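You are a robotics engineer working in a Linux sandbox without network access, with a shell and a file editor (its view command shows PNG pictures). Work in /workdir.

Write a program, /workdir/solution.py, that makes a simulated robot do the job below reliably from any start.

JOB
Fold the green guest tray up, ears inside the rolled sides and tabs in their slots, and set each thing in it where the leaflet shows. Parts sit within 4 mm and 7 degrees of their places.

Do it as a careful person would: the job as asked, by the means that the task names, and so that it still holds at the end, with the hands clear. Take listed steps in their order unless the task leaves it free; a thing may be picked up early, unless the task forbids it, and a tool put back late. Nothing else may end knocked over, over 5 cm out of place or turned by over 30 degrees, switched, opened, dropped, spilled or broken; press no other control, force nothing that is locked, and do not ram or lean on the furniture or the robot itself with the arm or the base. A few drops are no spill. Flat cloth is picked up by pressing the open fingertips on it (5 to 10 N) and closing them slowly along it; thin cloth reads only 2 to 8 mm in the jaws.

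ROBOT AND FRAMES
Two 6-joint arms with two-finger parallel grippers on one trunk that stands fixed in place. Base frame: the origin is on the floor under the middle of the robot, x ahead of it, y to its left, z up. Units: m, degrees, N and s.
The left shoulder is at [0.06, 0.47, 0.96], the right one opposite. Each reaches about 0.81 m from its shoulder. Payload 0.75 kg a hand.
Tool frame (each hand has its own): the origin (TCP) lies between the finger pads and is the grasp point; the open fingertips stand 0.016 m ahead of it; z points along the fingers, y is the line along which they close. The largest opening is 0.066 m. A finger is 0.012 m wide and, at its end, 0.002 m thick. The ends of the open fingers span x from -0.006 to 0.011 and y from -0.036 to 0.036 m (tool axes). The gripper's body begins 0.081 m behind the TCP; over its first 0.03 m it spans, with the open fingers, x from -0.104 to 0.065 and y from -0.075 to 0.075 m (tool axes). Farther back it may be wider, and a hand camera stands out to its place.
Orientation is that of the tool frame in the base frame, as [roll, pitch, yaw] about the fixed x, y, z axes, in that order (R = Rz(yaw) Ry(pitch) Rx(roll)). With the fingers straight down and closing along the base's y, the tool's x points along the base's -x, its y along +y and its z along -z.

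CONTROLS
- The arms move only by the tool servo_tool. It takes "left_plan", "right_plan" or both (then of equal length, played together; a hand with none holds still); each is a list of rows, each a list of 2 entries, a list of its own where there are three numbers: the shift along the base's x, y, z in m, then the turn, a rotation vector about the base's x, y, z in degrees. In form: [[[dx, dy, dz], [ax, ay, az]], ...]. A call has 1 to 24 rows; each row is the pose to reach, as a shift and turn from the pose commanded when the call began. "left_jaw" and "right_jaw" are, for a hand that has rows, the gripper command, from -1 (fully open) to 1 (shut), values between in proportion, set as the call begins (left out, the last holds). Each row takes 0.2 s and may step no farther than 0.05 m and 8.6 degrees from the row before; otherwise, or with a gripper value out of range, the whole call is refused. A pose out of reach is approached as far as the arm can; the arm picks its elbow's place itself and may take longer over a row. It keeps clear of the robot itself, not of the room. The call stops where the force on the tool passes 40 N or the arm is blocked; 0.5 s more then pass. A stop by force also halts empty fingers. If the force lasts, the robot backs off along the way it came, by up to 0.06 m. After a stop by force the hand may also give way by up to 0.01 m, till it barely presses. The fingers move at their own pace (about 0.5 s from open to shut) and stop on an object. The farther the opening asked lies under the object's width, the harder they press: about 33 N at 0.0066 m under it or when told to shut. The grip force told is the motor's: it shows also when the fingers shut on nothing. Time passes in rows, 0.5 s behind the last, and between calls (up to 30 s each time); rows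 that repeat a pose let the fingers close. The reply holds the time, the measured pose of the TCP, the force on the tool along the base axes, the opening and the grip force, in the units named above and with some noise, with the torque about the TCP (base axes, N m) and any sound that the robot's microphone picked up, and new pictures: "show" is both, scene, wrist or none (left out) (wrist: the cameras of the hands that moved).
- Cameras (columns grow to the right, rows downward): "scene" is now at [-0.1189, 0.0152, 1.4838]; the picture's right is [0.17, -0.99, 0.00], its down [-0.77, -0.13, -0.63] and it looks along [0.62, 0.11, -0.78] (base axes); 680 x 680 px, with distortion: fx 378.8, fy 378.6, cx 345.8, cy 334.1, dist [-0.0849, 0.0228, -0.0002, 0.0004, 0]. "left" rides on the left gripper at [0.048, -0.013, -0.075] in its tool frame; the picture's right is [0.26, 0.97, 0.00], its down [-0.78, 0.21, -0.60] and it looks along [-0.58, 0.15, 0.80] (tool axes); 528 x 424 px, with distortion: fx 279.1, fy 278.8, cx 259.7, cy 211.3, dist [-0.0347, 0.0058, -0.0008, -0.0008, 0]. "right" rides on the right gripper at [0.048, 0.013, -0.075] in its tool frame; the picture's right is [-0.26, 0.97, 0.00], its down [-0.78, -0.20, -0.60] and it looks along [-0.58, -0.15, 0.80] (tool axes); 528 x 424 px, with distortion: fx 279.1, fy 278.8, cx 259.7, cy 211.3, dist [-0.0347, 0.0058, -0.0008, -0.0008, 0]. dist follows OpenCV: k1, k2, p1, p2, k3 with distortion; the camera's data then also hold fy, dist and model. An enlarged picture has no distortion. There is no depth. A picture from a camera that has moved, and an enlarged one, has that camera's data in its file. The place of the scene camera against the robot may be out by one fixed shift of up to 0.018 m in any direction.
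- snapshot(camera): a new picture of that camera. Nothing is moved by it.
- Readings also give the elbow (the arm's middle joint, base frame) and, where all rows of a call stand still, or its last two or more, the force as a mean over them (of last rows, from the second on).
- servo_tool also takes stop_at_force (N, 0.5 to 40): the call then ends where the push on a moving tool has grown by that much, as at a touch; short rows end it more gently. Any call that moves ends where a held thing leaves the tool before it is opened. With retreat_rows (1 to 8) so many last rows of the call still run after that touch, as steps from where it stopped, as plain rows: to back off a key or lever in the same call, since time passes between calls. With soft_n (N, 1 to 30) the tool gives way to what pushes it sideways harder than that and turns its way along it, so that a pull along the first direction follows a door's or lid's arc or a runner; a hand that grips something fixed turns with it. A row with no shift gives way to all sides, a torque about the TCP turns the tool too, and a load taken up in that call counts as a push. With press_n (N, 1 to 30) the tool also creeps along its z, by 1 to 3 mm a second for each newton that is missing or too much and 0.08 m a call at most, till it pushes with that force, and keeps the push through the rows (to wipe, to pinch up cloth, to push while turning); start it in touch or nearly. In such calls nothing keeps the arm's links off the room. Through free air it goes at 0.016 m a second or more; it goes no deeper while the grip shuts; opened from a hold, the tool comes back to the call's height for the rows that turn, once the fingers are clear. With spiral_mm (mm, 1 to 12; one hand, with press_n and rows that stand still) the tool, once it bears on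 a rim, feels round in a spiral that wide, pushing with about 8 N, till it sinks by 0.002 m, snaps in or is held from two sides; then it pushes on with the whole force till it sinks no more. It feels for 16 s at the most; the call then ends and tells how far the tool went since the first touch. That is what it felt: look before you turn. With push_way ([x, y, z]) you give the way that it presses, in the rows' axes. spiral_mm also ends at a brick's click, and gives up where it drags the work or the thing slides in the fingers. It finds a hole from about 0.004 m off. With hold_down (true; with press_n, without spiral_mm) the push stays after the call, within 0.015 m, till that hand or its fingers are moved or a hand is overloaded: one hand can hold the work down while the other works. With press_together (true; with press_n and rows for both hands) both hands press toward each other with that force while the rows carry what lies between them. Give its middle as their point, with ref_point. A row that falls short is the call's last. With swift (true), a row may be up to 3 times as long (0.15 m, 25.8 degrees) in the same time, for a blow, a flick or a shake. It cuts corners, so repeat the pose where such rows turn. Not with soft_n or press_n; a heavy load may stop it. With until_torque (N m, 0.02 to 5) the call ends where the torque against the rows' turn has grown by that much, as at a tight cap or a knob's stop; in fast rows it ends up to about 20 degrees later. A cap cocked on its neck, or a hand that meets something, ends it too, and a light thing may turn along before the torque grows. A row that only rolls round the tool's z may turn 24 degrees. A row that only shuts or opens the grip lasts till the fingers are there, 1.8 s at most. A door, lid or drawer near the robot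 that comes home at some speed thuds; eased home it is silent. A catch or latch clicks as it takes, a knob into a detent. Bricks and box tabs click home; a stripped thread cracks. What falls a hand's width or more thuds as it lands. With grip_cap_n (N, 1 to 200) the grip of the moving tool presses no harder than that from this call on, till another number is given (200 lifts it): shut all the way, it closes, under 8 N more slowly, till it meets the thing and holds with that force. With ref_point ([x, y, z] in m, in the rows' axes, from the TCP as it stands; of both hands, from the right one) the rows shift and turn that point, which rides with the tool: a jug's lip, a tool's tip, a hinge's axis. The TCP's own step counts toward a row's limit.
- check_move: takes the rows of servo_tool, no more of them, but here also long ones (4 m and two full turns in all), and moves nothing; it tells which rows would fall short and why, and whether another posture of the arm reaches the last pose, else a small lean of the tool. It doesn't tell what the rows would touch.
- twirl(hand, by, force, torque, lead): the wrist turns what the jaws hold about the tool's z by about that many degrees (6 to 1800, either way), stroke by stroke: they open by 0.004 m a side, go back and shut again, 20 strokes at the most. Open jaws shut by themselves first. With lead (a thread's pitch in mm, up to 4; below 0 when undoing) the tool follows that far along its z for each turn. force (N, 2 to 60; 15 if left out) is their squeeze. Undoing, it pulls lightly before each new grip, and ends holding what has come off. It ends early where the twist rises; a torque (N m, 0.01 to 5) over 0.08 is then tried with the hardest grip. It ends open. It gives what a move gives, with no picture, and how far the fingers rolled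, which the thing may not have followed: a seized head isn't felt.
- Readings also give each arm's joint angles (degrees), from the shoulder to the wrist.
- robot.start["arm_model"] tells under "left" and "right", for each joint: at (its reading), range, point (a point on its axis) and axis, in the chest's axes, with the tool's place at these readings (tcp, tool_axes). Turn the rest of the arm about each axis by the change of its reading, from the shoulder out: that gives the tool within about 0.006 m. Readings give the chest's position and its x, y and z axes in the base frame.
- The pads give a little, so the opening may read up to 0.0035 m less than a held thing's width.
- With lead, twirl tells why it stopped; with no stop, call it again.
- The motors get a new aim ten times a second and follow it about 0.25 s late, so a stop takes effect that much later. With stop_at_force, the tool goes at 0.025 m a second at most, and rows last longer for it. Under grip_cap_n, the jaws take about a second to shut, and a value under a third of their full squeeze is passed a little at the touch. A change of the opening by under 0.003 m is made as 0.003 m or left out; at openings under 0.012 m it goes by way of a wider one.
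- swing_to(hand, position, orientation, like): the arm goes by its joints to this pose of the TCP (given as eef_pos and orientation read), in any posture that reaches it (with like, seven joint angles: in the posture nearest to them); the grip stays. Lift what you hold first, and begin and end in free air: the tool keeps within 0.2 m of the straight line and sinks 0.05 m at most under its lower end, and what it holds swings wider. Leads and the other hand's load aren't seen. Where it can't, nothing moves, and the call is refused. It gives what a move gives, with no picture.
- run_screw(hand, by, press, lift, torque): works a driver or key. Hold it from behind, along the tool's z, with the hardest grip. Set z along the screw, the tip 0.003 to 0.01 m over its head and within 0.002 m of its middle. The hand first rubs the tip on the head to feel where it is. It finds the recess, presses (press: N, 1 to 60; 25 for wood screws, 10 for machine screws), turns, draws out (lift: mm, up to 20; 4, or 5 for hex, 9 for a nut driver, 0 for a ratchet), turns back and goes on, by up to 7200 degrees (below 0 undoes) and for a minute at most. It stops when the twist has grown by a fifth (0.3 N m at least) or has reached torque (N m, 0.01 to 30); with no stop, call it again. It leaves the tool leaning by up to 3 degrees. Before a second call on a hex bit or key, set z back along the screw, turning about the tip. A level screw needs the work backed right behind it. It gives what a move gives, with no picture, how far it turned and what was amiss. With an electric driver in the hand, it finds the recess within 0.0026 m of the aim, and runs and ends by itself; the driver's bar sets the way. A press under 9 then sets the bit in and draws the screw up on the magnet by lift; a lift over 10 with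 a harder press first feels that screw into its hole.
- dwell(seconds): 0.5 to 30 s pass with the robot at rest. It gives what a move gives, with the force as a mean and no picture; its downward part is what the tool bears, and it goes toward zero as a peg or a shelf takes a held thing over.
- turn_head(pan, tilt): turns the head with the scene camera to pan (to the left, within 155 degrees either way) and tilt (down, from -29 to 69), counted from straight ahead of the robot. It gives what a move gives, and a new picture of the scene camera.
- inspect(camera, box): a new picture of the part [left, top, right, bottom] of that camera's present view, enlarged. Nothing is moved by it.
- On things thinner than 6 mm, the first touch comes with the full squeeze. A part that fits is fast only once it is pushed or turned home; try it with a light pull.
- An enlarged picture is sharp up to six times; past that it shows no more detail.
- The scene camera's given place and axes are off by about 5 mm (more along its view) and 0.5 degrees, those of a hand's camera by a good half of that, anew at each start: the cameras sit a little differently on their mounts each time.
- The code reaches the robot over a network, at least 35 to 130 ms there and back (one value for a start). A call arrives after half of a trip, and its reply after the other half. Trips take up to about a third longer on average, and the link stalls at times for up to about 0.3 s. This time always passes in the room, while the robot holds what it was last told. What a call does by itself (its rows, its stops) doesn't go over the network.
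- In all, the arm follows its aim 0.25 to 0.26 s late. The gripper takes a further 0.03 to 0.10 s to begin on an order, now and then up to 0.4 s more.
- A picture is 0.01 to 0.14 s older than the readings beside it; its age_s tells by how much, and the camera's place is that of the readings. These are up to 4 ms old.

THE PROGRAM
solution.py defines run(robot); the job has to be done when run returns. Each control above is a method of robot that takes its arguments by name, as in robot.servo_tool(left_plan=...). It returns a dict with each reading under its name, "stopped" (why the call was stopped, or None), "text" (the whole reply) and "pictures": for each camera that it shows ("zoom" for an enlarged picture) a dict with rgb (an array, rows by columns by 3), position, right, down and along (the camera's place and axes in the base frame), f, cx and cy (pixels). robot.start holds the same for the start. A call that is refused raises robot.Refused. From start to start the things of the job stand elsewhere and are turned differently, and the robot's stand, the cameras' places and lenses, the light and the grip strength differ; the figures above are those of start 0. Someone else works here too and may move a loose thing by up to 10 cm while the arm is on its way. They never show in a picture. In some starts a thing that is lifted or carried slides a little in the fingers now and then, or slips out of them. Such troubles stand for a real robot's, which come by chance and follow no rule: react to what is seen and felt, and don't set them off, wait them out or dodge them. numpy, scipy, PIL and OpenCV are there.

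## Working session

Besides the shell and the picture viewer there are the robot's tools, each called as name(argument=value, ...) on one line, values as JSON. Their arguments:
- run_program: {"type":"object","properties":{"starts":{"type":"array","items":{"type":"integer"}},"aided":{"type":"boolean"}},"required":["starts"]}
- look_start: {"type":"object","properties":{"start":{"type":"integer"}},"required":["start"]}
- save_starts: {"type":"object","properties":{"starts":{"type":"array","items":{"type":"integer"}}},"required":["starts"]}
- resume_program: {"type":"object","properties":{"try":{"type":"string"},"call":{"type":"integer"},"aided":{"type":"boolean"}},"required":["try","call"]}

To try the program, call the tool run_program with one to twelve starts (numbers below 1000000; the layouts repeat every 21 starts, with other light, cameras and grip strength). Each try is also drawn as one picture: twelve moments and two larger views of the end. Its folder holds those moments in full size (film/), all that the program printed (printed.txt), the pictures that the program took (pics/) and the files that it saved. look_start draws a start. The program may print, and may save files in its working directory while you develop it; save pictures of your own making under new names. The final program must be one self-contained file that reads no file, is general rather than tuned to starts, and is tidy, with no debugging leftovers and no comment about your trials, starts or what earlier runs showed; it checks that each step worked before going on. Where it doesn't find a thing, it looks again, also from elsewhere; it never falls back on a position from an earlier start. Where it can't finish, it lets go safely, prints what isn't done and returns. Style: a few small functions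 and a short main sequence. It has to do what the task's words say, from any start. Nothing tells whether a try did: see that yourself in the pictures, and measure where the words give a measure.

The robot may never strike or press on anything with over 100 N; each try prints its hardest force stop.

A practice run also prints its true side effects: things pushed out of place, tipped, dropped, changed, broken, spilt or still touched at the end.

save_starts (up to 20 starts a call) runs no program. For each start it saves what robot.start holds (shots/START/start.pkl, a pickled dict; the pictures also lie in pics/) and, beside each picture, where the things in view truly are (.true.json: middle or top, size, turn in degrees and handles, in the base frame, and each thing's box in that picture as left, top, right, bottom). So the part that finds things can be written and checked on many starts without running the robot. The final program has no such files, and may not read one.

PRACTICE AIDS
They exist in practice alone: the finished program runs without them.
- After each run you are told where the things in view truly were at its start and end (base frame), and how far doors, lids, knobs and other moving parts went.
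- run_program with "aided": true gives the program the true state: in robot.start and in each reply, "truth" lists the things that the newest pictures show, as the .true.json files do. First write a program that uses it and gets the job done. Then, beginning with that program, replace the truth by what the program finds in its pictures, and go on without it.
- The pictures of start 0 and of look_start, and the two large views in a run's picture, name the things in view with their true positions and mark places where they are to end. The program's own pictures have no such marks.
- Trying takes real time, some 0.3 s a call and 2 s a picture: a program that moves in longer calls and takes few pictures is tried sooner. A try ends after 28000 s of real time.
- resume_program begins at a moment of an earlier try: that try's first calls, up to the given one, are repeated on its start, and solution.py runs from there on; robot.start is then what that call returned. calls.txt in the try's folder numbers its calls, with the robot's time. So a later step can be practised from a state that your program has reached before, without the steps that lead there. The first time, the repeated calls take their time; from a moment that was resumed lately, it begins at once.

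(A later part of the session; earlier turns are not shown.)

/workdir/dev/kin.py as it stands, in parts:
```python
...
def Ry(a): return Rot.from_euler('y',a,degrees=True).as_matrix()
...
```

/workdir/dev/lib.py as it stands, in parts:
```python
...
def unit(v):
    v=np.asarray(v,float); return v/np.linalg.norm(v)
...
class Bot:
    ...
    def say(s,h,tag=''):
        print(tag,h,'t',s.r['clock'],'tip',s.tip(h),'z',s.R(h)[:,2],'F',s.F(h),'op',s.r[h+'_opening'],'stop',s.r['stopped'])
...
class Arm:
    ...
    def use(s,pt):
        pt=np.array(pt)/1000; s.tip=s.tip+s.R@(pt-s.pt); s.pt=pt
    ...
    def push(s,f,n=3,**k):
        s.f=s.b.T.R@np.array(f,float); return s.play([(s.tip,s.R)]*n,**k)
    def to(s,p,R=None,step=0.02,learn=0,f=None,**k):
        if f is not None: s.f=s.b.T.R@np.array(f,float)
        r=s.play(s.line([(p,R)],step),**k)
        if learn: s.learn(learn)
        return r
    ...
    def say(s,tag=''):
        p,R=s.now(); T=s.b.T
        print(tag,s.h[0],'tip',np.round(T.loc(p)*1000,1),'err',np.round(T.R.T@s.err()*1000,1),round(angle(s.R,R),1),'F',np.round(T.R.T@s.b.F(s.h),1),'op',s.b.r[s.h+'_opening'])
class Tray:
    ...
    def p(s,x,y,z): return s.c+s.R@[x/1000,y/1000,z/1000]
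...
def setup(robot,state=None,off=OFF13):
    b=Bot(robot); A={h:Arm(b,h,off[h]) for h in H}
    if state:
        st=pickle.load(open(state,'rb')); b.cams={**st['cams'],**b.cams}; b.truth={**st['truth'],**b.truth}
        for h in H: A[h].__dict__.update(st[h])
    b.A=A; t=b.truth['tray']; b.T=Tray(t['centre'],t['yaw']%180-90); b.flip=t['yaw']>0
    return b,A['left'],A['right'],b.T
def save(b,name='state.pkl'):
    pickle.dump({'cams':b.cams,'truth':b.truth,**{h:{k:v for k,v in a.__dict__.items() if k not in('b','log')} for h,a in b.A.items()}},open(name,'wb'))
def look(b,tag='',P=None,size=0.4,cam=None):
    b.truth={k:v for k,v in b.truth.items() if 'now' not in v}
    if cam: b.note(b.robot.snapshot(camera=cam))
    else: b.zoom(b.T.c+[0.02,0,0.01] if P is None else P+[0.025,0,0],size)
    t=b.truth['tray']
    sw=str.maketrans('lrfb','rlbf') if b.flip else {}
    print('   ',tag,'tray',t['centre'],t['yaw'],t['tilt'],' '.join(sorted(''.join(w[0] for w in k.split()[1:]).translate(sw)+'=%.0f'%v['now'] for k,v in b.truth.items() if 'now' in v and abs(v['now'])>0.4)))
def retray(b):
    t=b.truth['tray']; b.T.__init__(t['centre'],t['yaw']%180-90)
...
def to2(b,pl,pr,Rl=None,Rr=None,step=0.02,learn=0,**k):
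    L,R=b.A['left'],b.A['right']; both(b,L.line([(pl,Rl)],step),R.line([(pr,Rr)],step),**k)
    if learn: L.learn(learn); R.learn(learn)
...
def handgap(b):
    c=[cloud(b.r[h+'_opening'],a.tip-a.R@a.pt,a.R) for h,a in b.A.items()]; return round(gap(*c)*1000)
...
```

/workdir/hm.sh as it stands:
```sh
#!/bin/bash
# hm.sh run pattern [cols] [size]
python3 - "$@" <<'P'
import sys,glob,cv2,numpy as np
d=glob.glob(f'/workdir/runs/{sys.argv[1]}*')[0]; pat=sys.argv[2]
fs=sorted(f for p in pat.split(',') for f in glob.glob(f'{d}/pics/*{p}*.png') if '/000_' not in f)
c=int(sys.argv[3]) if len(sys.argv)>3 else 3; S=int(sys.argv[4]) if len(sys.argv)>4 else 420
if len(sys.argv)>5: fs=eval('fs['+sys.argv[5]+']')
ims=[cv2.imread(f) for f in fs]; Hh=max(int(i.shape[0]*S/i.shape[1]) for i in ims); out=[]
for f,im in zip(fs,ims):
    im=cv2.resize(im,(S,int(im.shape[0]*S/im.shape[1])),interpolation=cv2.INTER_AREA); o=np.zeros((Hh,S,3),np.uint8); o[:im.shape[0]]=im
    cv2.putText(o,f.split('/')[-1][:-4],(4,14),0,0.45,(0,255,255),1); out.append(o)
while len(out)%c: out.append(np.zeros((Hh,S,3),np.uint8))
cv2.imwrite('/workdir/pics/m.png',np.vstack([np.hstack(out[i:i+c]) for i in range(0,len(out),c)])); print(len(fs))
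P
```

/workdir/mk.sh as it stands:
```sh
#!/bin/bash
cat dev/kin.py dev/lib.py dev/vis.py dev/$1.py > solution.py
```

run_program(starts=[13], aided=true)

```text
start 13: the program ran to its end; ended at 25 s after 20 calls; force stops 1, the hardest at 40 N; side effects: guest is still touched; picture: runs/021_start13/film.png
truly, at the start (base frame, m): green guest tray middle [0.446, 0.026, 0.741], turned 92.0 degrees; mouthwash middle [0.43, -0.191, 0.776], turned -98.0 degrees; hand lotion middle [0.634, 0.318, 0.776], turned -48.0 degrees; guest soap middle [0.378, 0.306, 0.751], turned -73.0 degrees; cotton pad box middle [0.346, -0.195, 0.752], turned -174.0 degrees; lip balm tin middle [0.456, 0.304, 0.75], turned -111.0 degrees; green guest tray left back ear middle [0.374, -0.104, 0.741], turned to 0.0 degrees (shut 90.0, open 0.0); green guest tray right back ear middle [0.366, 0.151, 0.741], turned to 0.0 degrees (shut 90.0, open 0.0); green guest tray left outer wall middle [0.45, -0.101, 0.741], turned to 0.0 degrees (shut 90.0, open 0.0); green guest tray right inner wall middle [0.44, 0.199, 0.741], turned to -0.0 degrees (shut 90.0, open 0.0); green guest tray left wall top middle [0.451, -0.124, 0.741], turned to -0.0 degrees (shut 90.0, open 0.0); green guest tray right wall top middle [0.441, 0.176, 0.741], turned to -0.0 degrees (shut 90.0, open 0.0); green guest tray back wall middle [0.369, 0.023, 0.741], turned to -0.0 degrees (shut 90.0, open 0.0); green guest tray left inner wall middle [0.451, -0.147, 0.741], turned to -0.0 degrees (shut 90.0, open 0.0); green guest tray right outer wall middle [0.442, 0.153, 0.741], turned to 0.0 degrees (shut 90.0, open 0.0); green guest tray right front ear middle [0.517, 0.156, 0.741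], turned to 0.0 degrees (shut 90.0, open 0.0)
truly, at the end (base frame, m): green guest tray middle [0.442, 0.028, 0.741], turned 92.0 degrees; mouthwash middle [0.43, -0.191, 0.776], turned -98.0 degrees; hand lotion middle [0.634, 0.318, 0.776], turned -48.0 degrees; guest soap middle [0.378, 0.306, 0.751], turned -73.0 degrees; cotton pad box middle [0.346, -0.195, 0.752], turned -174.0 degrees; lip balm tin middle [0.456, 0.304, 0.75], turned -111.0 degrees; green guest tray back wall middle [0.365, 0.026, 0.741], turned to 0.3 degrees (shut 90.0, open 0.0); green guest tray right outer wall middle [0.439, 0.155, 0.741], turned to 0.3 degrees (shut 90.0, open 0.0); green guest tray right back ear middle [0.363, 0.154, 0.741], turned to 0.0 degrees (shut 90.0, open 0.0); green guest tray front wall middle [0.519, 0.03, 0.741], turned to -0.0 degrees (shut 90.0, open 0.0); green guest tray right wall top middle [0.438, 0.179, 0.741], turned to -0.0 degrees (shut 90.0, open 0.0); green guest tray right inner wall middle [0.438, 0.201, 0.741], turned to -0.0 degrees (shut 90.0, open 0.0); green guest tray right front ear middle [0.514, 0.158, 0.741], turned to 0.0 degrees (shut 90.0, open 0.0); green guest tray left outer wall middle [0.446, -0.099, 0.741], turned to 0.0 degrees (shut 90.0, open 0.0); green guest tray left back ear middle [0.37, -0.101, 0.741], turned to 0.1 degrees (shut 90.0, open 0.0); green guest tray left inner wall middle [0.447, -0.145, 0.741], turned to -0.0 degrees (shut 90.0, open 0.0)
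truly, parts that move: green guest tray left back ear turns from 90 (shut) to 0 (open) degrees: 0 at the start, 0 to 0.1 on the way, 0.1 at the end; green guest tray right back ear turns from 90 (shut) to 0 (open) degrees: 0 at the start, 0 to 0 on the way, 0 at the end; green guest tray left outer wall turns from 90 (shut) to 0 (open) degrees: 0 at the start, 0 to 0 on the way, 0 at the end; green guest tray right inner wall turns from 90 (shut) to 0 (open) degrees: -0 at the start, -0 to -0 on the way, -0 at the end; green guest tray left wall top turns from 90 (shut) to 0 (open) degrees: -0 at the start, -0 to -0 on the way, -0 at the end; green guest tray right wall top turns from 90 (shut) to 0 (open) degrees: -0 at the start, -0 to -0 on the way, -0 at the end; green guest tray back wall turns from 90 (shut) to 0 (open) degrees: -0 at the start, -0 to 8.4 on the way, 0.3 at the end; green guest tray left inner wall turns from 90 (shut) to 0 (open) degrees: -0 at the start, -0 to -0 on the way, -0 at the end
[ 0.1677 -0.4944 -0.8529] [ 1. -0.  0.]
 l tip [-35.3  26.9   5.2] err [ 1.7 -3.1  3.6] 0.8 F [-0.1 -0.6  2.7] op 0.0659
 l tip [-37.4  30.6   2.2] err [-0.4  0.6  0.6] 1.6 F [ 4.  -7.9 13.7] op 0.065
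     tray [0.446, 0.027, 0.741] 92.0 0 
 l tip [-43.1  29.6   2. ] err [-6.1 -0.4  0.4] 0.8 F [ 0.3 -2.7 21.1] op 0.0531
7.1
     tray [0.444, 0.026, 0.741] 92.0 0 
-5 l tip [-48.1  29.5   1.6] err [-11.1  -0.5  -0. ] 2.5 F [-14.5  11.6  26.4] op 0.0525
6.2
     tray [0.444, 0.026, 0.741] 92.0 0 fw=8
-10 l tip [-39.1  29.8   0.3] err [-2.1 -0.2 -1.3] 4.0 F [-3.8 -0.2 10.4] op 0.0323
0.9
     tray [0.444, 0.026, 0.741] 92.0 0 
-15 l tip [-39.9  31.9  -0.6] err [-2.9  1.9 -2.2] 4.5 F [-4.  -0.6 17.7] op 0.0122
0.1
     tray [0.443, 0.027, 0.741] 92.0 0 
-20 l tip [-45.   34.8  -0.8] err [-8.   4.8 -2.4] 5.2 F [-12.1   7.3  24.8] op 0.0
0.1
     tray [0.442, 0.029, 0.741] 92.0 0 
STOP left stopped in row 2 (left hand): the force on the tool passed its limit at 40 N (the readings are from after the stop); the commanded pose is now the measured one
-30 l tip [-50.2  34.7   2.1] err [-13.2   4.7   0.5] 7.3 F [ 6.7 -3.7  2.8] op 0.0
0.1
     tray [0.442, 0.028, 0.741] 92.0 0
```

```bash
cd /workdir && ./hm.sh 021 left 3 420 :6
```

```text
6
```

View /workdir/pics/m.png

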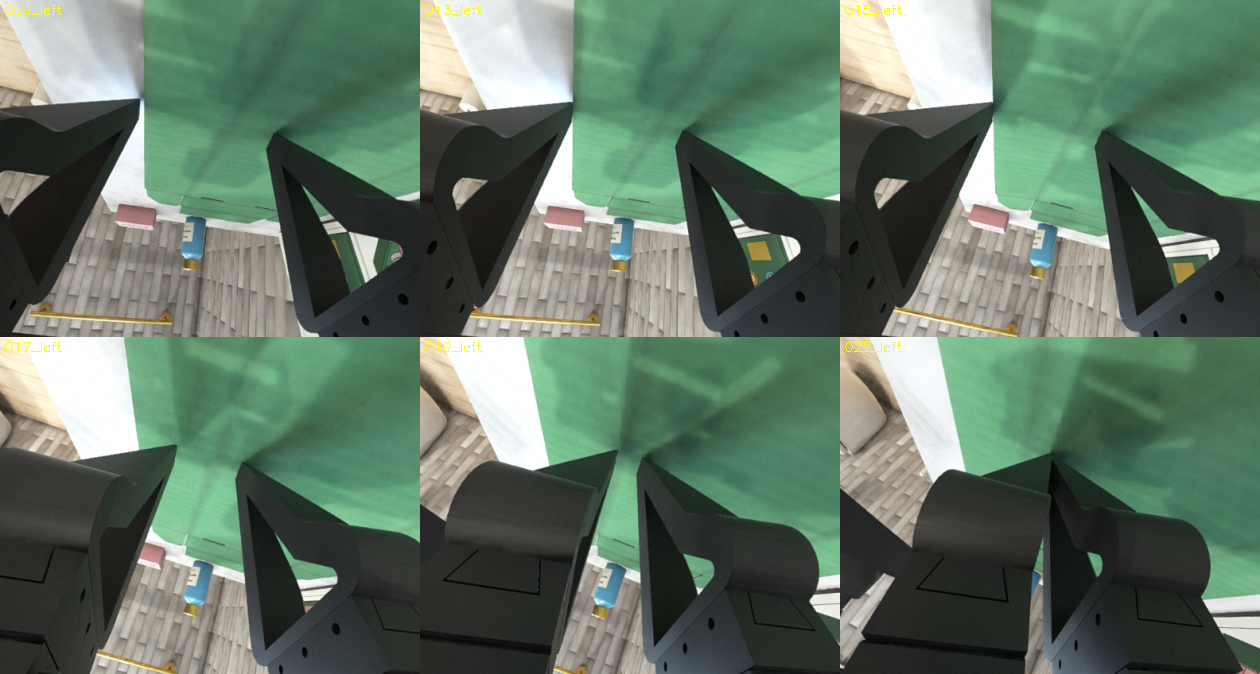

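```bash
cd /workdir && cat > dev/e13.py <<'E'
def run(robot):
    b,L,R,T=setup(robot); L.use([8,0,16]); R.use([8,0,16])
    to2(b,T.p(10,75,60),T.p(10,-75,60),T.tool(0,-25,90),T.tool(0,25,-90),left_jaw=1,right_jaw=1)
    for z in (20,10,6): to2(b,T.p(10,75,z),T.p(10,-75,z),learn=1)
    L.f=R.f=np.array([0,0,-5.])
    to2(b,T.p(10,75,1.6),T.p(10,-75,1.6),step=0.002); L.say(); R.say(); look(b)
    L.f=R.f=np.array([-2,0,-5.])
    for x in (-10,-35,-65):
        to2(b,T.p(x,75,1.6),T.p(x,-75,1.6),step=0.008); L.say(); R.say(); look(b)
    L.f=R.f=np.zeros(3); to2(b,L.tip,R.tip);  L.say(); R.say()
    to2(b,T.p(-65,75,40),T.p(-65,-75,40)); R.to(T.p(0,-200,150)); look(b); retray(b)
    save(b,'s1.pkl')
    y=0
    def tool(t,lean=30): return T.R@Ry(-t)@T.R.T@T.tool(0,-lean,90)
    L.use([8,33,16])
    L.to(T.p(-39,y,60),tool(15),jaw=-1)
    for z in (20,10,6): L.to(T.p(-39,y,z),learn=1)
    L.to(T.p(-39,y,1.6),step=0.002,f=[0,0,-10]); L.say(); look(b,cam='left')
    L.push([0,0,-10],n=6,jaw=1,grip_cap_n=4); L.say(); print(b.r['left_grip_force']); look(b,cam='left')
    for t in (10,5,0,-5,-10,-15,-20,-25,-30):
        g=b.r['left_opening']*1000; tip=L.tip; L.use([8,g/2,16])
        L.to(tip,tool(t)); L.say(t); print(b.r['left_grip_force']); look(b,cam='left')
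    L.to(L.tip,tool(0),jaw=-1,f=[0,0,0]);look(b,cam='left')
    save(b)
E
./mk.sh e13
```

```text
(no output)
```

run_program(starts=[13], aided=true)

```text
start 13: the program ran to its end; ended at 44 s after 44 calls; force stops 0; side effects: none; picture: runs/022_start13/film.png
truly, at the start (base frame, m): green guest tray middle [0.446, 0.026, 0.741], turned 92.0 degrees; mouthwash middle [0.43, -0.191, 0.776], turned -98.0 degrees; hand lotion middle [0.634, 0.318, 0.776], turned -48.0 degrees; guest soap middle [0.378, 0.306, 0.751], turned -73.0 degrees; cotton pad box middle [0.346, -0.195, 0.752], turned -174.0 degrees; lip balm tin middle [0.456, 0.304, 0.75], turned -111.0 degrees; green guest tray left back ear middle [0.374, -0.104, 0.741], turned to 0.0 degrees (shut 90.0, open 0.0); green guest tray right back ear middle [0.366, 0.151, 0.741], turned to 0.0 degrees (shut 90.0, open 0.0); green guest tray left outer wall middle [0.45, -0.101, 0.741], turned to 0.0 degrees (shut 90.0, open 0.0); green guest tray right inner wall middle [0.44, 0.199, 0.741], turned to -0.0 degrees (shut 90.0, open 0.0); green guest tray left wall top middle [0.451, -0.124, 0.741], turned to -0.0 degrees (shut 90.0, open 0.0); green guest tray right wall top middle [0.441, 0.176, 0.741], turned to -0.0 degrees (shut 90.0, open 0.0); green guest tray back wall middle [0.369, 0.023, 0.741], turned to -0.0 degrees (shut 90.0, open 0.0); green guest tray left inner wall middle [0.451, -0.147, 0.741], turned to -0.0 degrees (shut 90.0, open 0.0); green guest tray right outer wall middle [0.442, 0.153, 0.741], turned to 0.0 degrees (shut 90.0, open 0.0); green guest tray right front ear middle [0.517, 0.156, 0.741], turned to 0.0 degrees (shut 90.0, open 0.0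)
truly, at the end (base frame, m): green guest tray middle [0.409, 0.022, 0.741], turned 91.0 degrees; mouthwash middle [0.43, -0.191, 0.776], turned -98.0 degrees; hand lotion middle [0.634, 0.318, 0.776], turned -48.0 degrees; guest soap middle [0.378, 0.306, 0.751], turned -73.0 degrees; cotton pad box middle [0.346, -0.195, 0.752], turned -176.0 degrees; lip balm tin middle [0.456, 0.304, 0.75], turned -111.0 degrees; green guest tray back wall middle [0.332, 0.021, 0.742], turned to 2.5 degrees (shut 90.0, open 0.0); green guest tray left back ear middle [0.335, -0.106, 0.742], turned to 0.5 degrees (shut 90.0, open 0.0); green guest tray left outer wall middle [0.411, -0.105, 0.741], turned to 0.4 degrees (shut 90.0, open 0.0); green guest tray right back ear middle [0.333, 0.149, 0.742], turned to 0.7 degrees (shut 90.0, open 0.0); green guest tray front wall middle [0.486, 0.023, 0.741], turned to 0.2 degrees (shut 90.0, open 0.0); green guest tray right outer wall middle [0.408, 0.149, 0.741], turned to 0.3 degrees (shut 90.0, open 0.0); green guest tray left wall top middle [0.411, -0.128, 0.741], turned to -0.1 degrees (shut 90.0, open 0.0); green guest tray right wall top middle [0.408, 0.172, 0.741], turned to -0.1 degrees (shut 90.0, open 0.0); green guest tray left inner wall middle [0.411, -0.151, 0.741], turned to -0.0 degrees (shut 90.0, open 0.0); green guest tray left front ear middle [0.486, -0.105, 0.741], turned to 0.4 degrees (shut 90.0, open 0.0)
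truly, parts that move: green guest tray left back ear turns from 90 (shut) to 0 (open) degrees: 0 at the start, 0 to 0.5 on the way, 0.5 at the end; green guest tray right back ear turns from 90 (shut) to 0 (open) degrees: 0 at the start, 0 to 0.7 on the way, 0.7 at the end; green guest tray left outer wall turns from 90 (shut) to 0 (open) degrees: 0 at the start, 0 to 0.4 on the way, 0.4 at the end; green guest tray right inner wall turns from 90 (shut) to 0 (open) degrees: -0 at the start, -0.1 to -0 on the way, -0.1 at the end; green guest tray left wall top turns from 90 (shut) to 0 (open) degrees: -0 at the start, -0.1 to -0 on the way, -0.1 at the end; green guest tray right wall top turns from 90 (shut) to 0 (open) degrees: -0 at the start, -0.1 to -0 on the way, -0.1 at the end; green guest tray back wall turns from 90 (shut) to 0 (open) degrees: -0 at the start, -0 to 16.6 on the way, 2.5 at the end; green guest tray left inner wall turns from 90 (shut) to 0 (open) degrees: -0 at the start, -0 to -0 on the way, -0 at the end
ay [0.446, 0.026, 0.741] 92.0 0 
 l tip [-8.  77.5  2.2] err [2.  2.5 0.6] 1.0 F [ 8.7 -3.5  1.3] op 0.0
 r tip [-10.9 -79.9  -0.9] err [-0.9 -4.9 -2.5] 1.4 F [10.9  2.6  2.5] op 0.0
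     tray [0.432, 0.026, 0.741] 92.0 0 
 l tip [-33.9  76.2   2.1] err [1.1 1.2 0.5] 1.1 F [ 8.5 -5.3 -0.7] op 0.0
 r tip [-37.3 -78.7  -0.8] err [-2.3 -3.7 -2.4] 1.2 F [10.7  5.3 -0.2] op 0.0
     tray [0.415, 0.026, 0.741] 91.0 0 lbe=1 lfe=1 rbe=1 rfe=0
 l tip [-63.9  76.    2.2] err [1.1 1.  0.6] 1.1 F [ 8.6 -3.4  0.9] op 0.0
 r tip [-68.1 -77.7  -0. ] err [-3.1 -2.7 -1.6] 1.6 F [9.6 4.7 0.3] op 0.0
     tray [0.395, 0.025, 0.741] 91.0 0 lbe=1 lfe=1 rfe=0
 l tip [-61.6  72.7   4.6] err [ 3.4 -2.3  3. ] 0.9 F [ 0.2  0.6 -3.4] op 0.0
 r tip [-66.7 -74.5   1.1] err [-1.7  0.5 -0.5] 0.4 F [-0.2 -0.5 -4. ] op 0.0
     tray [0.394, 0.025, 0.741] 91.0 0 lbe=1 lfe=1 rbe=0
 l tip [-40.9   0.1   2.6] err [-1.9  0.1  1. ] 0.9 F [ 1.1 -0.9 12.2] op 0.0659
     tray [0.394, 0.025, 0.741] 91.0 0 lfe=1 rbe=0 rfe=0
 l tip [-40.2   0.1   2.9] err [-1.2  0.1  1.3] 1.1 F [ 2.1 -1.2 12.8] op 0.0643
3.2
     tray [0.394, 0.026, 0.741] 91.0 0 lfe=1 rfe=0
10 l tip [-38.6   1.1   2.9] err [0.4 1.1 1.3] 0.8 F [-2.2  3.4 12.8] op 0.0592
3.7
     tray [0.394, 0.026, 0.741] 91.0 0 fw=0 lfe=1 rfe=0
5 l tip [-40.9   1.6   2.3] err [-1.9  1.6  0.7] 1.2 F [-5.   4.4 16.1] op 0.0592
3.2
     tray [0.394, 0.026, 0.741] 91.0 0 fw=7 lfe=1 rfe=0
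0 l tip [-40.8   1.6   2.1] err [-1.8  1.6  0.5] 2.4 F [-4.4  3.8 15.2] op 0.0592
3.5
     tray [0.394, 0.026, 0.741] 91.0 0 fw=11 lfe=1 rfe=0
-5 l tip [-40.6   2.3   2.1] err [-1.6  2.3  0.5] 3.3 F [-5.1  4.1 17.9] op 0.0592
3.6
     tray [0.394, 0.026, 0.741] 91.0 0 fw=14 lfe=1 rfe=0
-10 l tip [-40.4   2.5   2.1] err [-1.4  2.5  0.5] 4.4 F [-5.2  1.3 15.8] op 0.0592
3.3
     tray [0.394, 0.026, 0.741] 91.0 0 fw=17 lfe=1 rfe=0
-15 l tip [-36.    4.2   1.2] err [ 3.   4.2 -0.4] 4.9 F [-2.8 -2.  15.3] op 0.0483
0.0
     tray [0.393, 0.028, 0.741] 91.0 0 fw=2 lfe=1 rfe=0
-20 l tip [-31.8   8.2  -1. ] err [ 7.2  8.2 -2.6] 5.1 F [ 1.5 -7.2 14.4] op 0.0243
0.1
     tray [0.391, 0.03, 0.741] 91.0 0 fw=2 lbe=0 lfe=1 rfe=0
-25 l tip [-35.1  12.8  -2.7] err [ 3.9 12.8 -4.3] 5.8 F [-5.1  1.4 19.7] op 0.0
16.0
     tray [0.389, 0.032, 0.741] 91.0 0 fw=2 lbe=0 lfe=1 rfe=0
-30 l tip [-46.1  12.7   1.4] err [-7.1 12.7 -0.2] 7.2 F [-16.   13.8  33.3] op 0.0
16.2
     tray [0.39, 0.031, 0.741] 91.0 0 fw=2 lbe=0 lfe=1 low=1 rfe=0
     tray [0.409, 0.022, 0.741] 91.0 0 fw=2 lfe=1 rfe=0
```

```bash
cd /workdir && head -22 runs/022*/printed.txt; ./hm.sh 022 left 4 330 :12
```

```text
 l tip [11.3 75.   1.2] err [ 1.3 -0.  -0.4] 1.2 F [ 2.4 -1.2  9.5] op 0.0
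 r tip [  9.2 -79.8  -1.5] err [-0.8 -4.8 -3.1] 1.4 F [ 0.   0.8 10. ] op 0.0
     tray [0.446, 0.026, 0.741] 92.0 0 
 l tip [-8.  77.5  2.2] err [2.  2.5 0.6] 1.0 F [ 8.7 -3.5  1.3] op 0.0
 r tip [-10.9 -79.9  -0.9] err [-0.9 -4.9 -2.5] 1.4 F [10.9  2.6  2.5] op 0.0
     tray [0.432, 0.026, 0.741] 92.0 0 
 l tip [-33.9  76.2   2.1] err [1.1 1.2 0.5] 1.1 F [ 8.5 -5.3 -0.7] op 0.0
 r tip [-37.3 -78.7  -0.8] err [-2.3 -3.7 -2.4] 1.2 F [10.7  5.3 -0.2] op 0.0
     tray [0.415, 0.026, 0.741] 91.0 0 lbe=1 lfe=1 rbe=1 rfe=0
 l tip [-63.9  76.    2.2] err [1.1 1.  0.6] 1.1 F [ 8.6 -3.4  0.9] op 0.0
 r tip [-68.1 -77.7  -0. ] err [-3.1 -2.7 -1.6] 1.6 F [9.6 4.7 0.3] op 0.0
     tray [0.395, 0.025, 0.741] 91.0 0 lbe=1 lfe=1 rfe=0
 l tip [-61.6  72.7   4.6] err [ 3.4 -2.3  3. ] 0.9 F [ 0.2  0.6 -3.4] op 0.0
 r tip [-66.7 -74.5   1.1] err [-1.7  0.5 -0.5] 0.4 F [-0.2 -0.5 -4. ] op 0.0
     tray [0.394, 0.025, 0.741] 91.0 0 lbe=1 lfe=1 rbe=0
 l tip [-40.9   0.1   2.6] err [-1.9  0.1  1. ] 0.9 F [ 1.1 -0.9 12.2] op 0.0659
     tray [0.394, 0.025, 0.741] 91.0 0 lfe=1 rbe=0 rfe=0
 l tip [-40.2   0.1   2.9] err [-1.2  0.1  1.3] 1.1 F [ 2.1 -1.2 12.8] op 0.0643
3.2
     tray [0.394, 0.026, 0.741] 91.0 0 lfe=1 rfe=0
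10 l tip [-38.6   1.1   2.9] err [0.4 1.1 1.3] 0.8 F [-2.2  3.4 12.8] op 0.0592
3.7
12
```

View /workdir/pics/m.png

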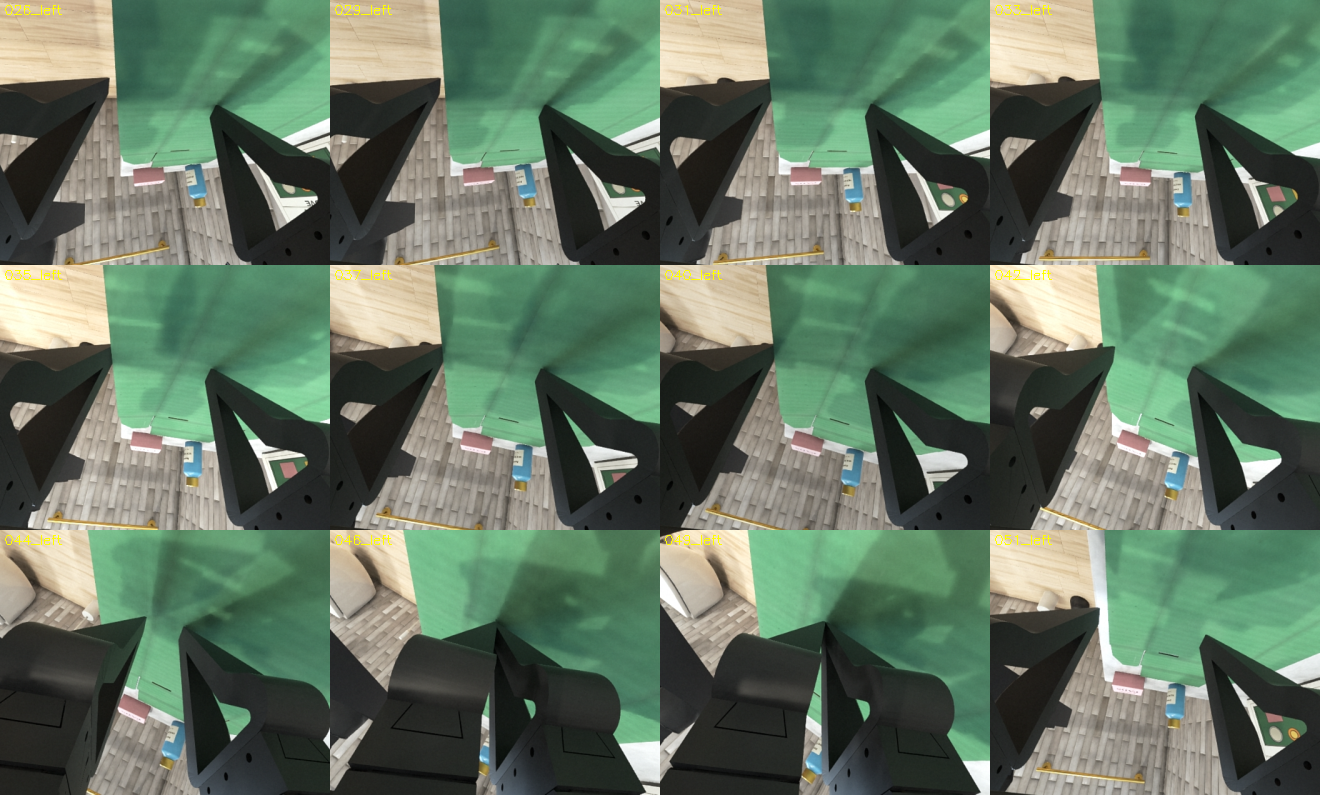

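```bash
cd /workdir && cat >> dev/lib.py <<'E'
def drag(b,dx,dy=0,dyaw=0):
    L,R,T=b.A['left'],b.A['right'],b.T; L.use([8,0,16]); R.use([8,0,16])
    to2(b,T.p(10,75,40),T.p(10,-75,40),T.tool(0,-25,90),T.tool(0,25,-90),left_jaw=1,right_jaw=1)
    for z in (20,10,6): to2(b,T.p(10,75,z),T.p(10,-75,z),learn=1)
    L.f=R.f=np.array([0,0,-5.])
    to2(b,T.p(10,75,1.6),T.p(10,-75,1.6),step=0.002)
    k=1.42; e=75*np.radians(dyaw)*k; L.f=R.f=T.R@np.r_[unit([dx,dy])*2,-5.]
    to2(b,T.p(10+dx*k-e,75+dy*k,1.6),T.p(10+dx*k+e,-75+dy*k,1.6),step=0.008)
    L.f=R.f=np.array([0,0,-2.]); to2(b,L.tip,R.tip); L.f=R.f=np.zeros(3)
    to2(b,L.tip+[0,0,0.04],R.tip+[0,0,0.04]); look(b,'dragged'); retray(b)
def hold(a,T,x,y,R,f=14):
    a.use([8,0,16]); a.to(T.p(x,y,50),R,jaw=1)
    for z in (20,10,6): a.to(T.p(x,y,z),learn=1)
    a.to(T.p(x,y,1.6),step=0.002,f=[0,0,-3]); a.push([0,0,-f])
def hinge(b,name):
    if b.flip: name=' '.join({'left':'right','right':'left','front':'back','back':'front'}.get(w,w) for w in name.split())
    return b.truth.get('tray '+name,{'now':np.nan})['now']
E
cat > dev/e14.py <<'E'
def run(robot):
    b,L,R,T=setup(robot); y=30
    drag(b,-70,8,-2)
    L.to(T.p(-80,100,80))
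    hold(R,T,25,-10,T.tool(-10,42,-90)); R.say(); look(b); retray(b)
    save(b,'s1.pkl')
    def tool(t,lean=30): return T.R@Ry(-t)@T.R.T@T.tool(0,-lean,90)
    L.use([2,-33,4]); L.to(T.p(-120,y,40),tool(25,25),jaw=-1); L.to(T.p(-110,y,0),learn=1); L.to(T.p(-100,y,0),learn=1); print('gap',handgap(b))
    def go(a,F=3,n=3):
        c,s=np.cos(np.radians(a)),np.sin(np.radians(a)); r=41.5 if a<45 else max(32,41.5-(a-45)*0.3)
        if a>50: L.use([2,-33,min(16,4+(a-50)*0.5)])
        L.to(T.p(-56-r*c,y,r*s),step=0.005,f=[F*s+(F*0.5*c if a<45 else 0),0,F*c-(F*0.5*s if a<45 else 0)])
    for a in (0,10,20,30,45,60,75): go(a,min(3,1+a/10)); L.say(a); look(b,cam='left')
    save(b,'s2.pkl')
    for top in (75,90,105,120,135,150):
        go(top-15); go(top); L.say(top); print('gap',handgap(b)); look(b,'held',cam='left')
        go(top-30,0); go(max(top-60,30),0); look(b,'free',cam='left'); go(top-30,1)
    save(b)
E
./mk.sh e14
```

```text
(no output)
```

run_program(starts=[13], aided=true)

```text
start 13: the program ran to its end; ended at 79 s after 76 calls; force stops 0; side effects: guest is still touched; guest back is still touched; picture: runs/023_start13/film.png
truly, at the start (base frame, m): green guest tray middle [0.446, 0.026, 0.741], turned 92.0 degrees; mouthwash middle [0.43, -0.191, 0.776], turned -98.0 degrees; hand lotion middle [0.634, 0.318, 0.776], turned -48.0 degrees; guest soap middle [0.378, 0.306, 0.751], turned -73.0 degrees; cotton pad box middle [0.346, -0.195, 0.752], turned -174.0 degrees; lip balm tin middle [0.456, 0.304, 0.75], turned -111.0 degrees; green guest tray left back ear middle [0.374, -0.104, 0.741], turned to 0.0 degrees (shut 90.0, open 0.0); green guest tray right back ear middle [0.366, 0.151, 0.741], turned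 to 0.0 degrees (shut 90.0, open 0.0); green guest tray left outer wall middle [0.45, -0.101, 0.741], turned to 0.0 degrees (shut 90.0, open 0.0); green guest tray right inner wall middle [0.44, 0.199, 0.741], turned to -0.0 degrees (shut 90.0, open 0.0); green guest tray left wall top middle [0.451, -0.124, 0.741], turned to -0.0 degrees (shut 90.0, open 0.0); green guest tray right wall top middle [0.441, 0.176, 0.741], turned to -0.0 degrees (shut 90.0, open 0.0); green guest tray back wall middle [0.369, 0.023, 0.741], turned to -0.0 degrees (shut 90.0, open 0.0); green guest tray left inner wall middle [0.451, -0.147, 0.741], turned to -0.0 degrees (shut 90.0, open 0.0); green guest tray right outer wall middle [0.442, 0.153, 0.741], turned to 0.0 degrees (shut 90.0, open 0.0); green guest tray right front ear middle [0.517, 0.156, 0.741], turned to 0.0 degrees (shut 90.0, open 0.0)
truly, at the end (base frame, m): green guest tray middle [0.376, 0.03, 0.741], turned 92.0 degrees; mouthwash middle [0.43, -0.191, 0.776], turned -98.0 degrees; hand lotion middle [0.634, 0.318, 0.776], turned -48.0 degrees; guest soap middle [0.378, 0.306, 0.751], turned -73.0 degrees; cotton pad box middle [0.346, -0.195, 0.752], turned -174.0 degrees; green guest tray back wall middle [0.332, 0.028, 0.758], turned to 124.4 degrees (shut 90.0, open 0.0); green guest tray front wall middle [0.453, 0.033, 0.741], turned to 0.3 degrees (shut 90.0, open 0.0); green guest tray right back ear middle [0.322, 0.155, 0.76], turned to -13.7 degrees (shut 90.0, open 0.0); green guest tray right outer wall middle [0.371, 0.157, 0.741], turned to 0.1 degrees (shut 90.0, open 0.0); green guest tray left outer wall middle [0.381, -0.097, 0.741], turned to 0.0 degrees (shut 90.0, open 0.0); green guest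 tray left front ear middle [0.456, -0.094, 0.741], turned to 0.5 degrees (shut 90.0, open 0.0); green guest tray right wall top middle [0.37, 0.18, 0.741], turned to -0.1 degrees (shut 90.0, open 0.0); green guest tray left back ear middle [0.331, -0.098, 0.76], turned to -13.7 degrees (shut 90.0, open 0.0); green guest tray left wall top middle [0.382, -0.12, 0.741], turned to 0.0 degrees (shut 90.0, open 0.0); green guest tray right front ear middle [0.447, 0.16, 0.741], turned to 0.0 degrees (shut 90.0, open 0.0); green guest tray right inner wall middle [0.369, 0.203, 0.741], turned to -0.0 degrees (shut 90.0, open 0.0)
truly, parts that move: green guest tray left back ear turns from 90 (shut) to 0 (open) degrees: 0 at the start, -26 to 0.7 on the way, -13.7 at the end; green guest tray right back ear turns from 90 (shut) to 0 (open) degrees: 0 at the start, -26 to 0.3 on the way, -13.7 at the end; green guest tray left outer wall turns from 90 (shut) to 0 (open) degrees: 0 at the start, 0 to 0.2 on the way, 0 at the end; green guest tray right inner wall turns from 90 (shut) to 0 (open) degrees: -0 at the start, -0 to -0 on the way, -0 at the end; green guest tray left wall top turns from 90 (shut) to 0 (open) degrees: -0 at the start, -0 to -0 on the way, 0 at the end; green guest tray right wall top turns from 90 (shut) to 0 (open) degrees: -0 at the start, -0.1 to -0 on the way, -0.1 at the end; green guest tray back wall turns from 90 (shut) to 0 (open) degrees: -0 at the start, -0 to 150.2 on the way, 124.4 at the end; green guest tray left inner wall turns from 90 (shut) to 0 (open) degrees: -0 at the start, -0 to -0 on the way, -0 at the end
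    dragged tray [0.376, 0.032, 0.741] 92.0 0 rfe=1
 r tip [ 24.5 -13.1  -0.9] err [-0.5 -3.1 -2.5] 6.1 F [ 0.2  5.2 21.6] op 0.0
     tray [0.376, 0.031, 0.741] 92.0 0 rbe=0 rfe=1
gap 61
0 l tip [-98.8  28.5   0.6] err [-1.3 -1.5  0.6] 0.3 F [-4.4  4.6  3.6] op 0.0659
     tray [0.376, 0.031, 0.741] 92.0 0 rbe=0 rfe=1
10 l tip [-97.8  29.1   6. ] err [-1.  -0.9 -1.2] 0.6 F [-2.6 -1.7 -5.5] op 0.0659
     tray [0.376, 0.031, 0.741] 92.0 0 fw=8 rbe=0 rfe=1
20 l tip [-96.5  29.   12.2] err [-1.5 -1.  -2. ] 0.6 F [-4.9 -1.7 -5. ] op 0.0659
     tray [0.376, 0.031, 0.741] 92.0 0 fw=17 rbe=0 rfe=1
30 l tip [-94.   29.1  18.7] err [-2.  -0.9 -2. ] 0.7 F [-5.2 -2.4 -5.6] op 0.0659
     tray [0.376, 0.031, 0.741] 92.0 0 fw=26 rbe=0 rfe=1
45 l tip [-86.1  29.   29.5] err [-0.8 -1.   0.1] 0.3 F [-2.2 -2.  -5.1] op 0.0659
     tray [0.376, 0.031, 0.741] 92.0 0 fw=45 rbe=0 rfe=1
60 l tip [-72.6  29.3  33.4] err [ 1.9 -0.7  1.3] 0.4 F [-2.9 -2.2 -3.3] op 0.0659
     tray [0.376, 0.031, 0.741] 92.0 0 fw=66 rbe=0 rfe=1
75 l tip [-66.9  28.1  29.7] err [-2.5 -1.9 -1.7] 0.4 F [-2.1 -4.3 -6. ] op 0.0659
     tray [0.376, 0.031, 0.741] 92.0 0 fw=73 rbe=0 rfe=1
75 l tip [-63.5  30.9  31. ] err [ 0.9  0.9 -0.4] 0.3 F [-1.7 -5.  -6.1] op 0.0659
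gap 38
    held tray [0.376, 0.031, 0.741] 92.0 0 fw=82 rbe=0 rfe=1
    free tray [0.376, 0.031, 0.741] 92.0 0 fw=40 rbe=0 rfe=1
90 l tip [-53.5  31.1  33. ] err [2.5 1.1 1. ] 0.2 F [-5.8  4.2  2.7] op 0.0659
gap 35
    held tray [0.376, 0.031, 0.741] 92.0 0 fw=102 rbe=0 rfe=1
    free tray [0.376, 0.031, 0.741] 92.0 0 fw=51 rbe=0 rfe=1
105 l tip [-46.3  31.5  31.1] err [1.4 1.5 0.2] 0.3 F [-6.4  4.6  5.2] op 0.0659
gap 34
    held tray [0.376, 0.031, 0.741] 92.0 0 fw=116 rbe=0 rfe=1
    free tray [0.376, 0.031, 0.741] 92.0 0 fw=59 rbe=0 rfe=1
120 l tip [-41.7  30.3  26.5] err [-1.7  0.3 -1.2] 0.3 F [-6.8  4.3  4.9] op 0.0659
gap 34
    held tray [0.376, 0.03, 0.741] 92.0 0 fw=130 rbe=0 rfe=0
    free tray [0.376, 0.03, 0.741] 92.0 0 fw=67 rbe=0 rfe=0
135 l tip [-35.8  29.5  23.4] err [-2.4 -0.5  0.8] 0.3 F [-8.5  5.9  8.9] op 0.0659
gap 36
    held tray [0.376, 0.03, 0.741] 92.0 0 fw=141 lfe=-6 rbe=0 rfe=-6
    free tray [0.376, 0.03, 0.741] 92.0 0 fw=78 lfe=-1 rbe=0 rfe=-1
150 l tip [-34.5  29.   18.8] err [-6.2 -1.   2.8] 0.6 F [-13.4  12.9  20. ] op 0.0659
gap 38
    held tray [0.376, 0.03, 0.741] 92.0 0 fw=150 lfe=-26 rbe=0 rfe=-26
    free tray [0.376, 0.03, 0.741] 92.0 0 fw=96 lfe=-14 rbe=0 rfe=-14
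```

```bash
cd /workdir && head -20 runs/023*/printed.txt; ./hm.sh 023 left 4 330 :16
```

```text
    dragged tray [0.376, 0.032, 0.741] 92.0 0 rfe=1
 r tip [ 24.5 -13.1  -0.9] err [-0.5 -3.1 -2.5] 6.1 F [ 0.2  5.2 21.6] op 0.0
     tray [0.376, 0.031, 0.741] 92.0 0 rbe=0 rfe=1
gap 61
0 l tip [-98.8  28.5   0.6] err [-1.3 -1.5  0.6] 0.3 F [-4.4  4.6  3.6] op 0.0659
     tray [0.376, 0.031, 0.741] 92.0 0 rbe=0 rfe=1
10 l tip [-97.8  29.1   6. ] err [-1.  -0.9 -1.2] 0.6 F [-2.6 -1.7 -5.5] op 0.0659
     tray [0.376, 0.031, 0.741] 92.0 0 fw=8 rbe=0 rfe=1
20 l tip [-96.5  29.   12.2] err [-1.5 -1.  -2. ] 0.6 F [-4.9 -1.7 -5. ] op 0.0659
     tray [0.376, 0.031, 0.741] 92.0 0 fw=17 rbe=0 rfe=1
30 l tip [-94.   29.1  18.7] err [-2.  -0.9 -2. ] 0.7 F [-5.2 -2.4 -5.6] op 0.0659
     tray [0.376, 0.031, 0.741] 92.0 0 fw=26 rbe=0 rfe=1
45 l tip [-86.1  29.   29.5] err [-0.8 -1.   0.1] 0.3 F [-2.2 -2.  -5.1] op 0.0659
     tray [0.376, 0.031, 0.741] 92.0 0 fw=45 rbe=0 rfe=1
60 l tip [-72.6  29.3  33.4] err [ 1.9 -0.7  1.3] 0.4 F [-2.9 -2.2 -3.3] op 0.0659
     tray [0.376, 0.031, 0.741] 92.0 0 fw=66 rbe=0 rfe=1
75 l tip [-66.9  28.1  29.7] err [-2.5 -1.9 -1.7] 0.4 F [-2.1 -4.3 -6. ] op 0.0659
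     tray [0.376, 0.031, 0.741] 92.0 0 fw=73 rbe=0 rfe=1
75 l tip [-63.5  30.9  31. ] err [ 0.9  0.9 -0.4] 0.3 F [-1.7 -5.  -6.1] op 0.0659
gap 38
16
```

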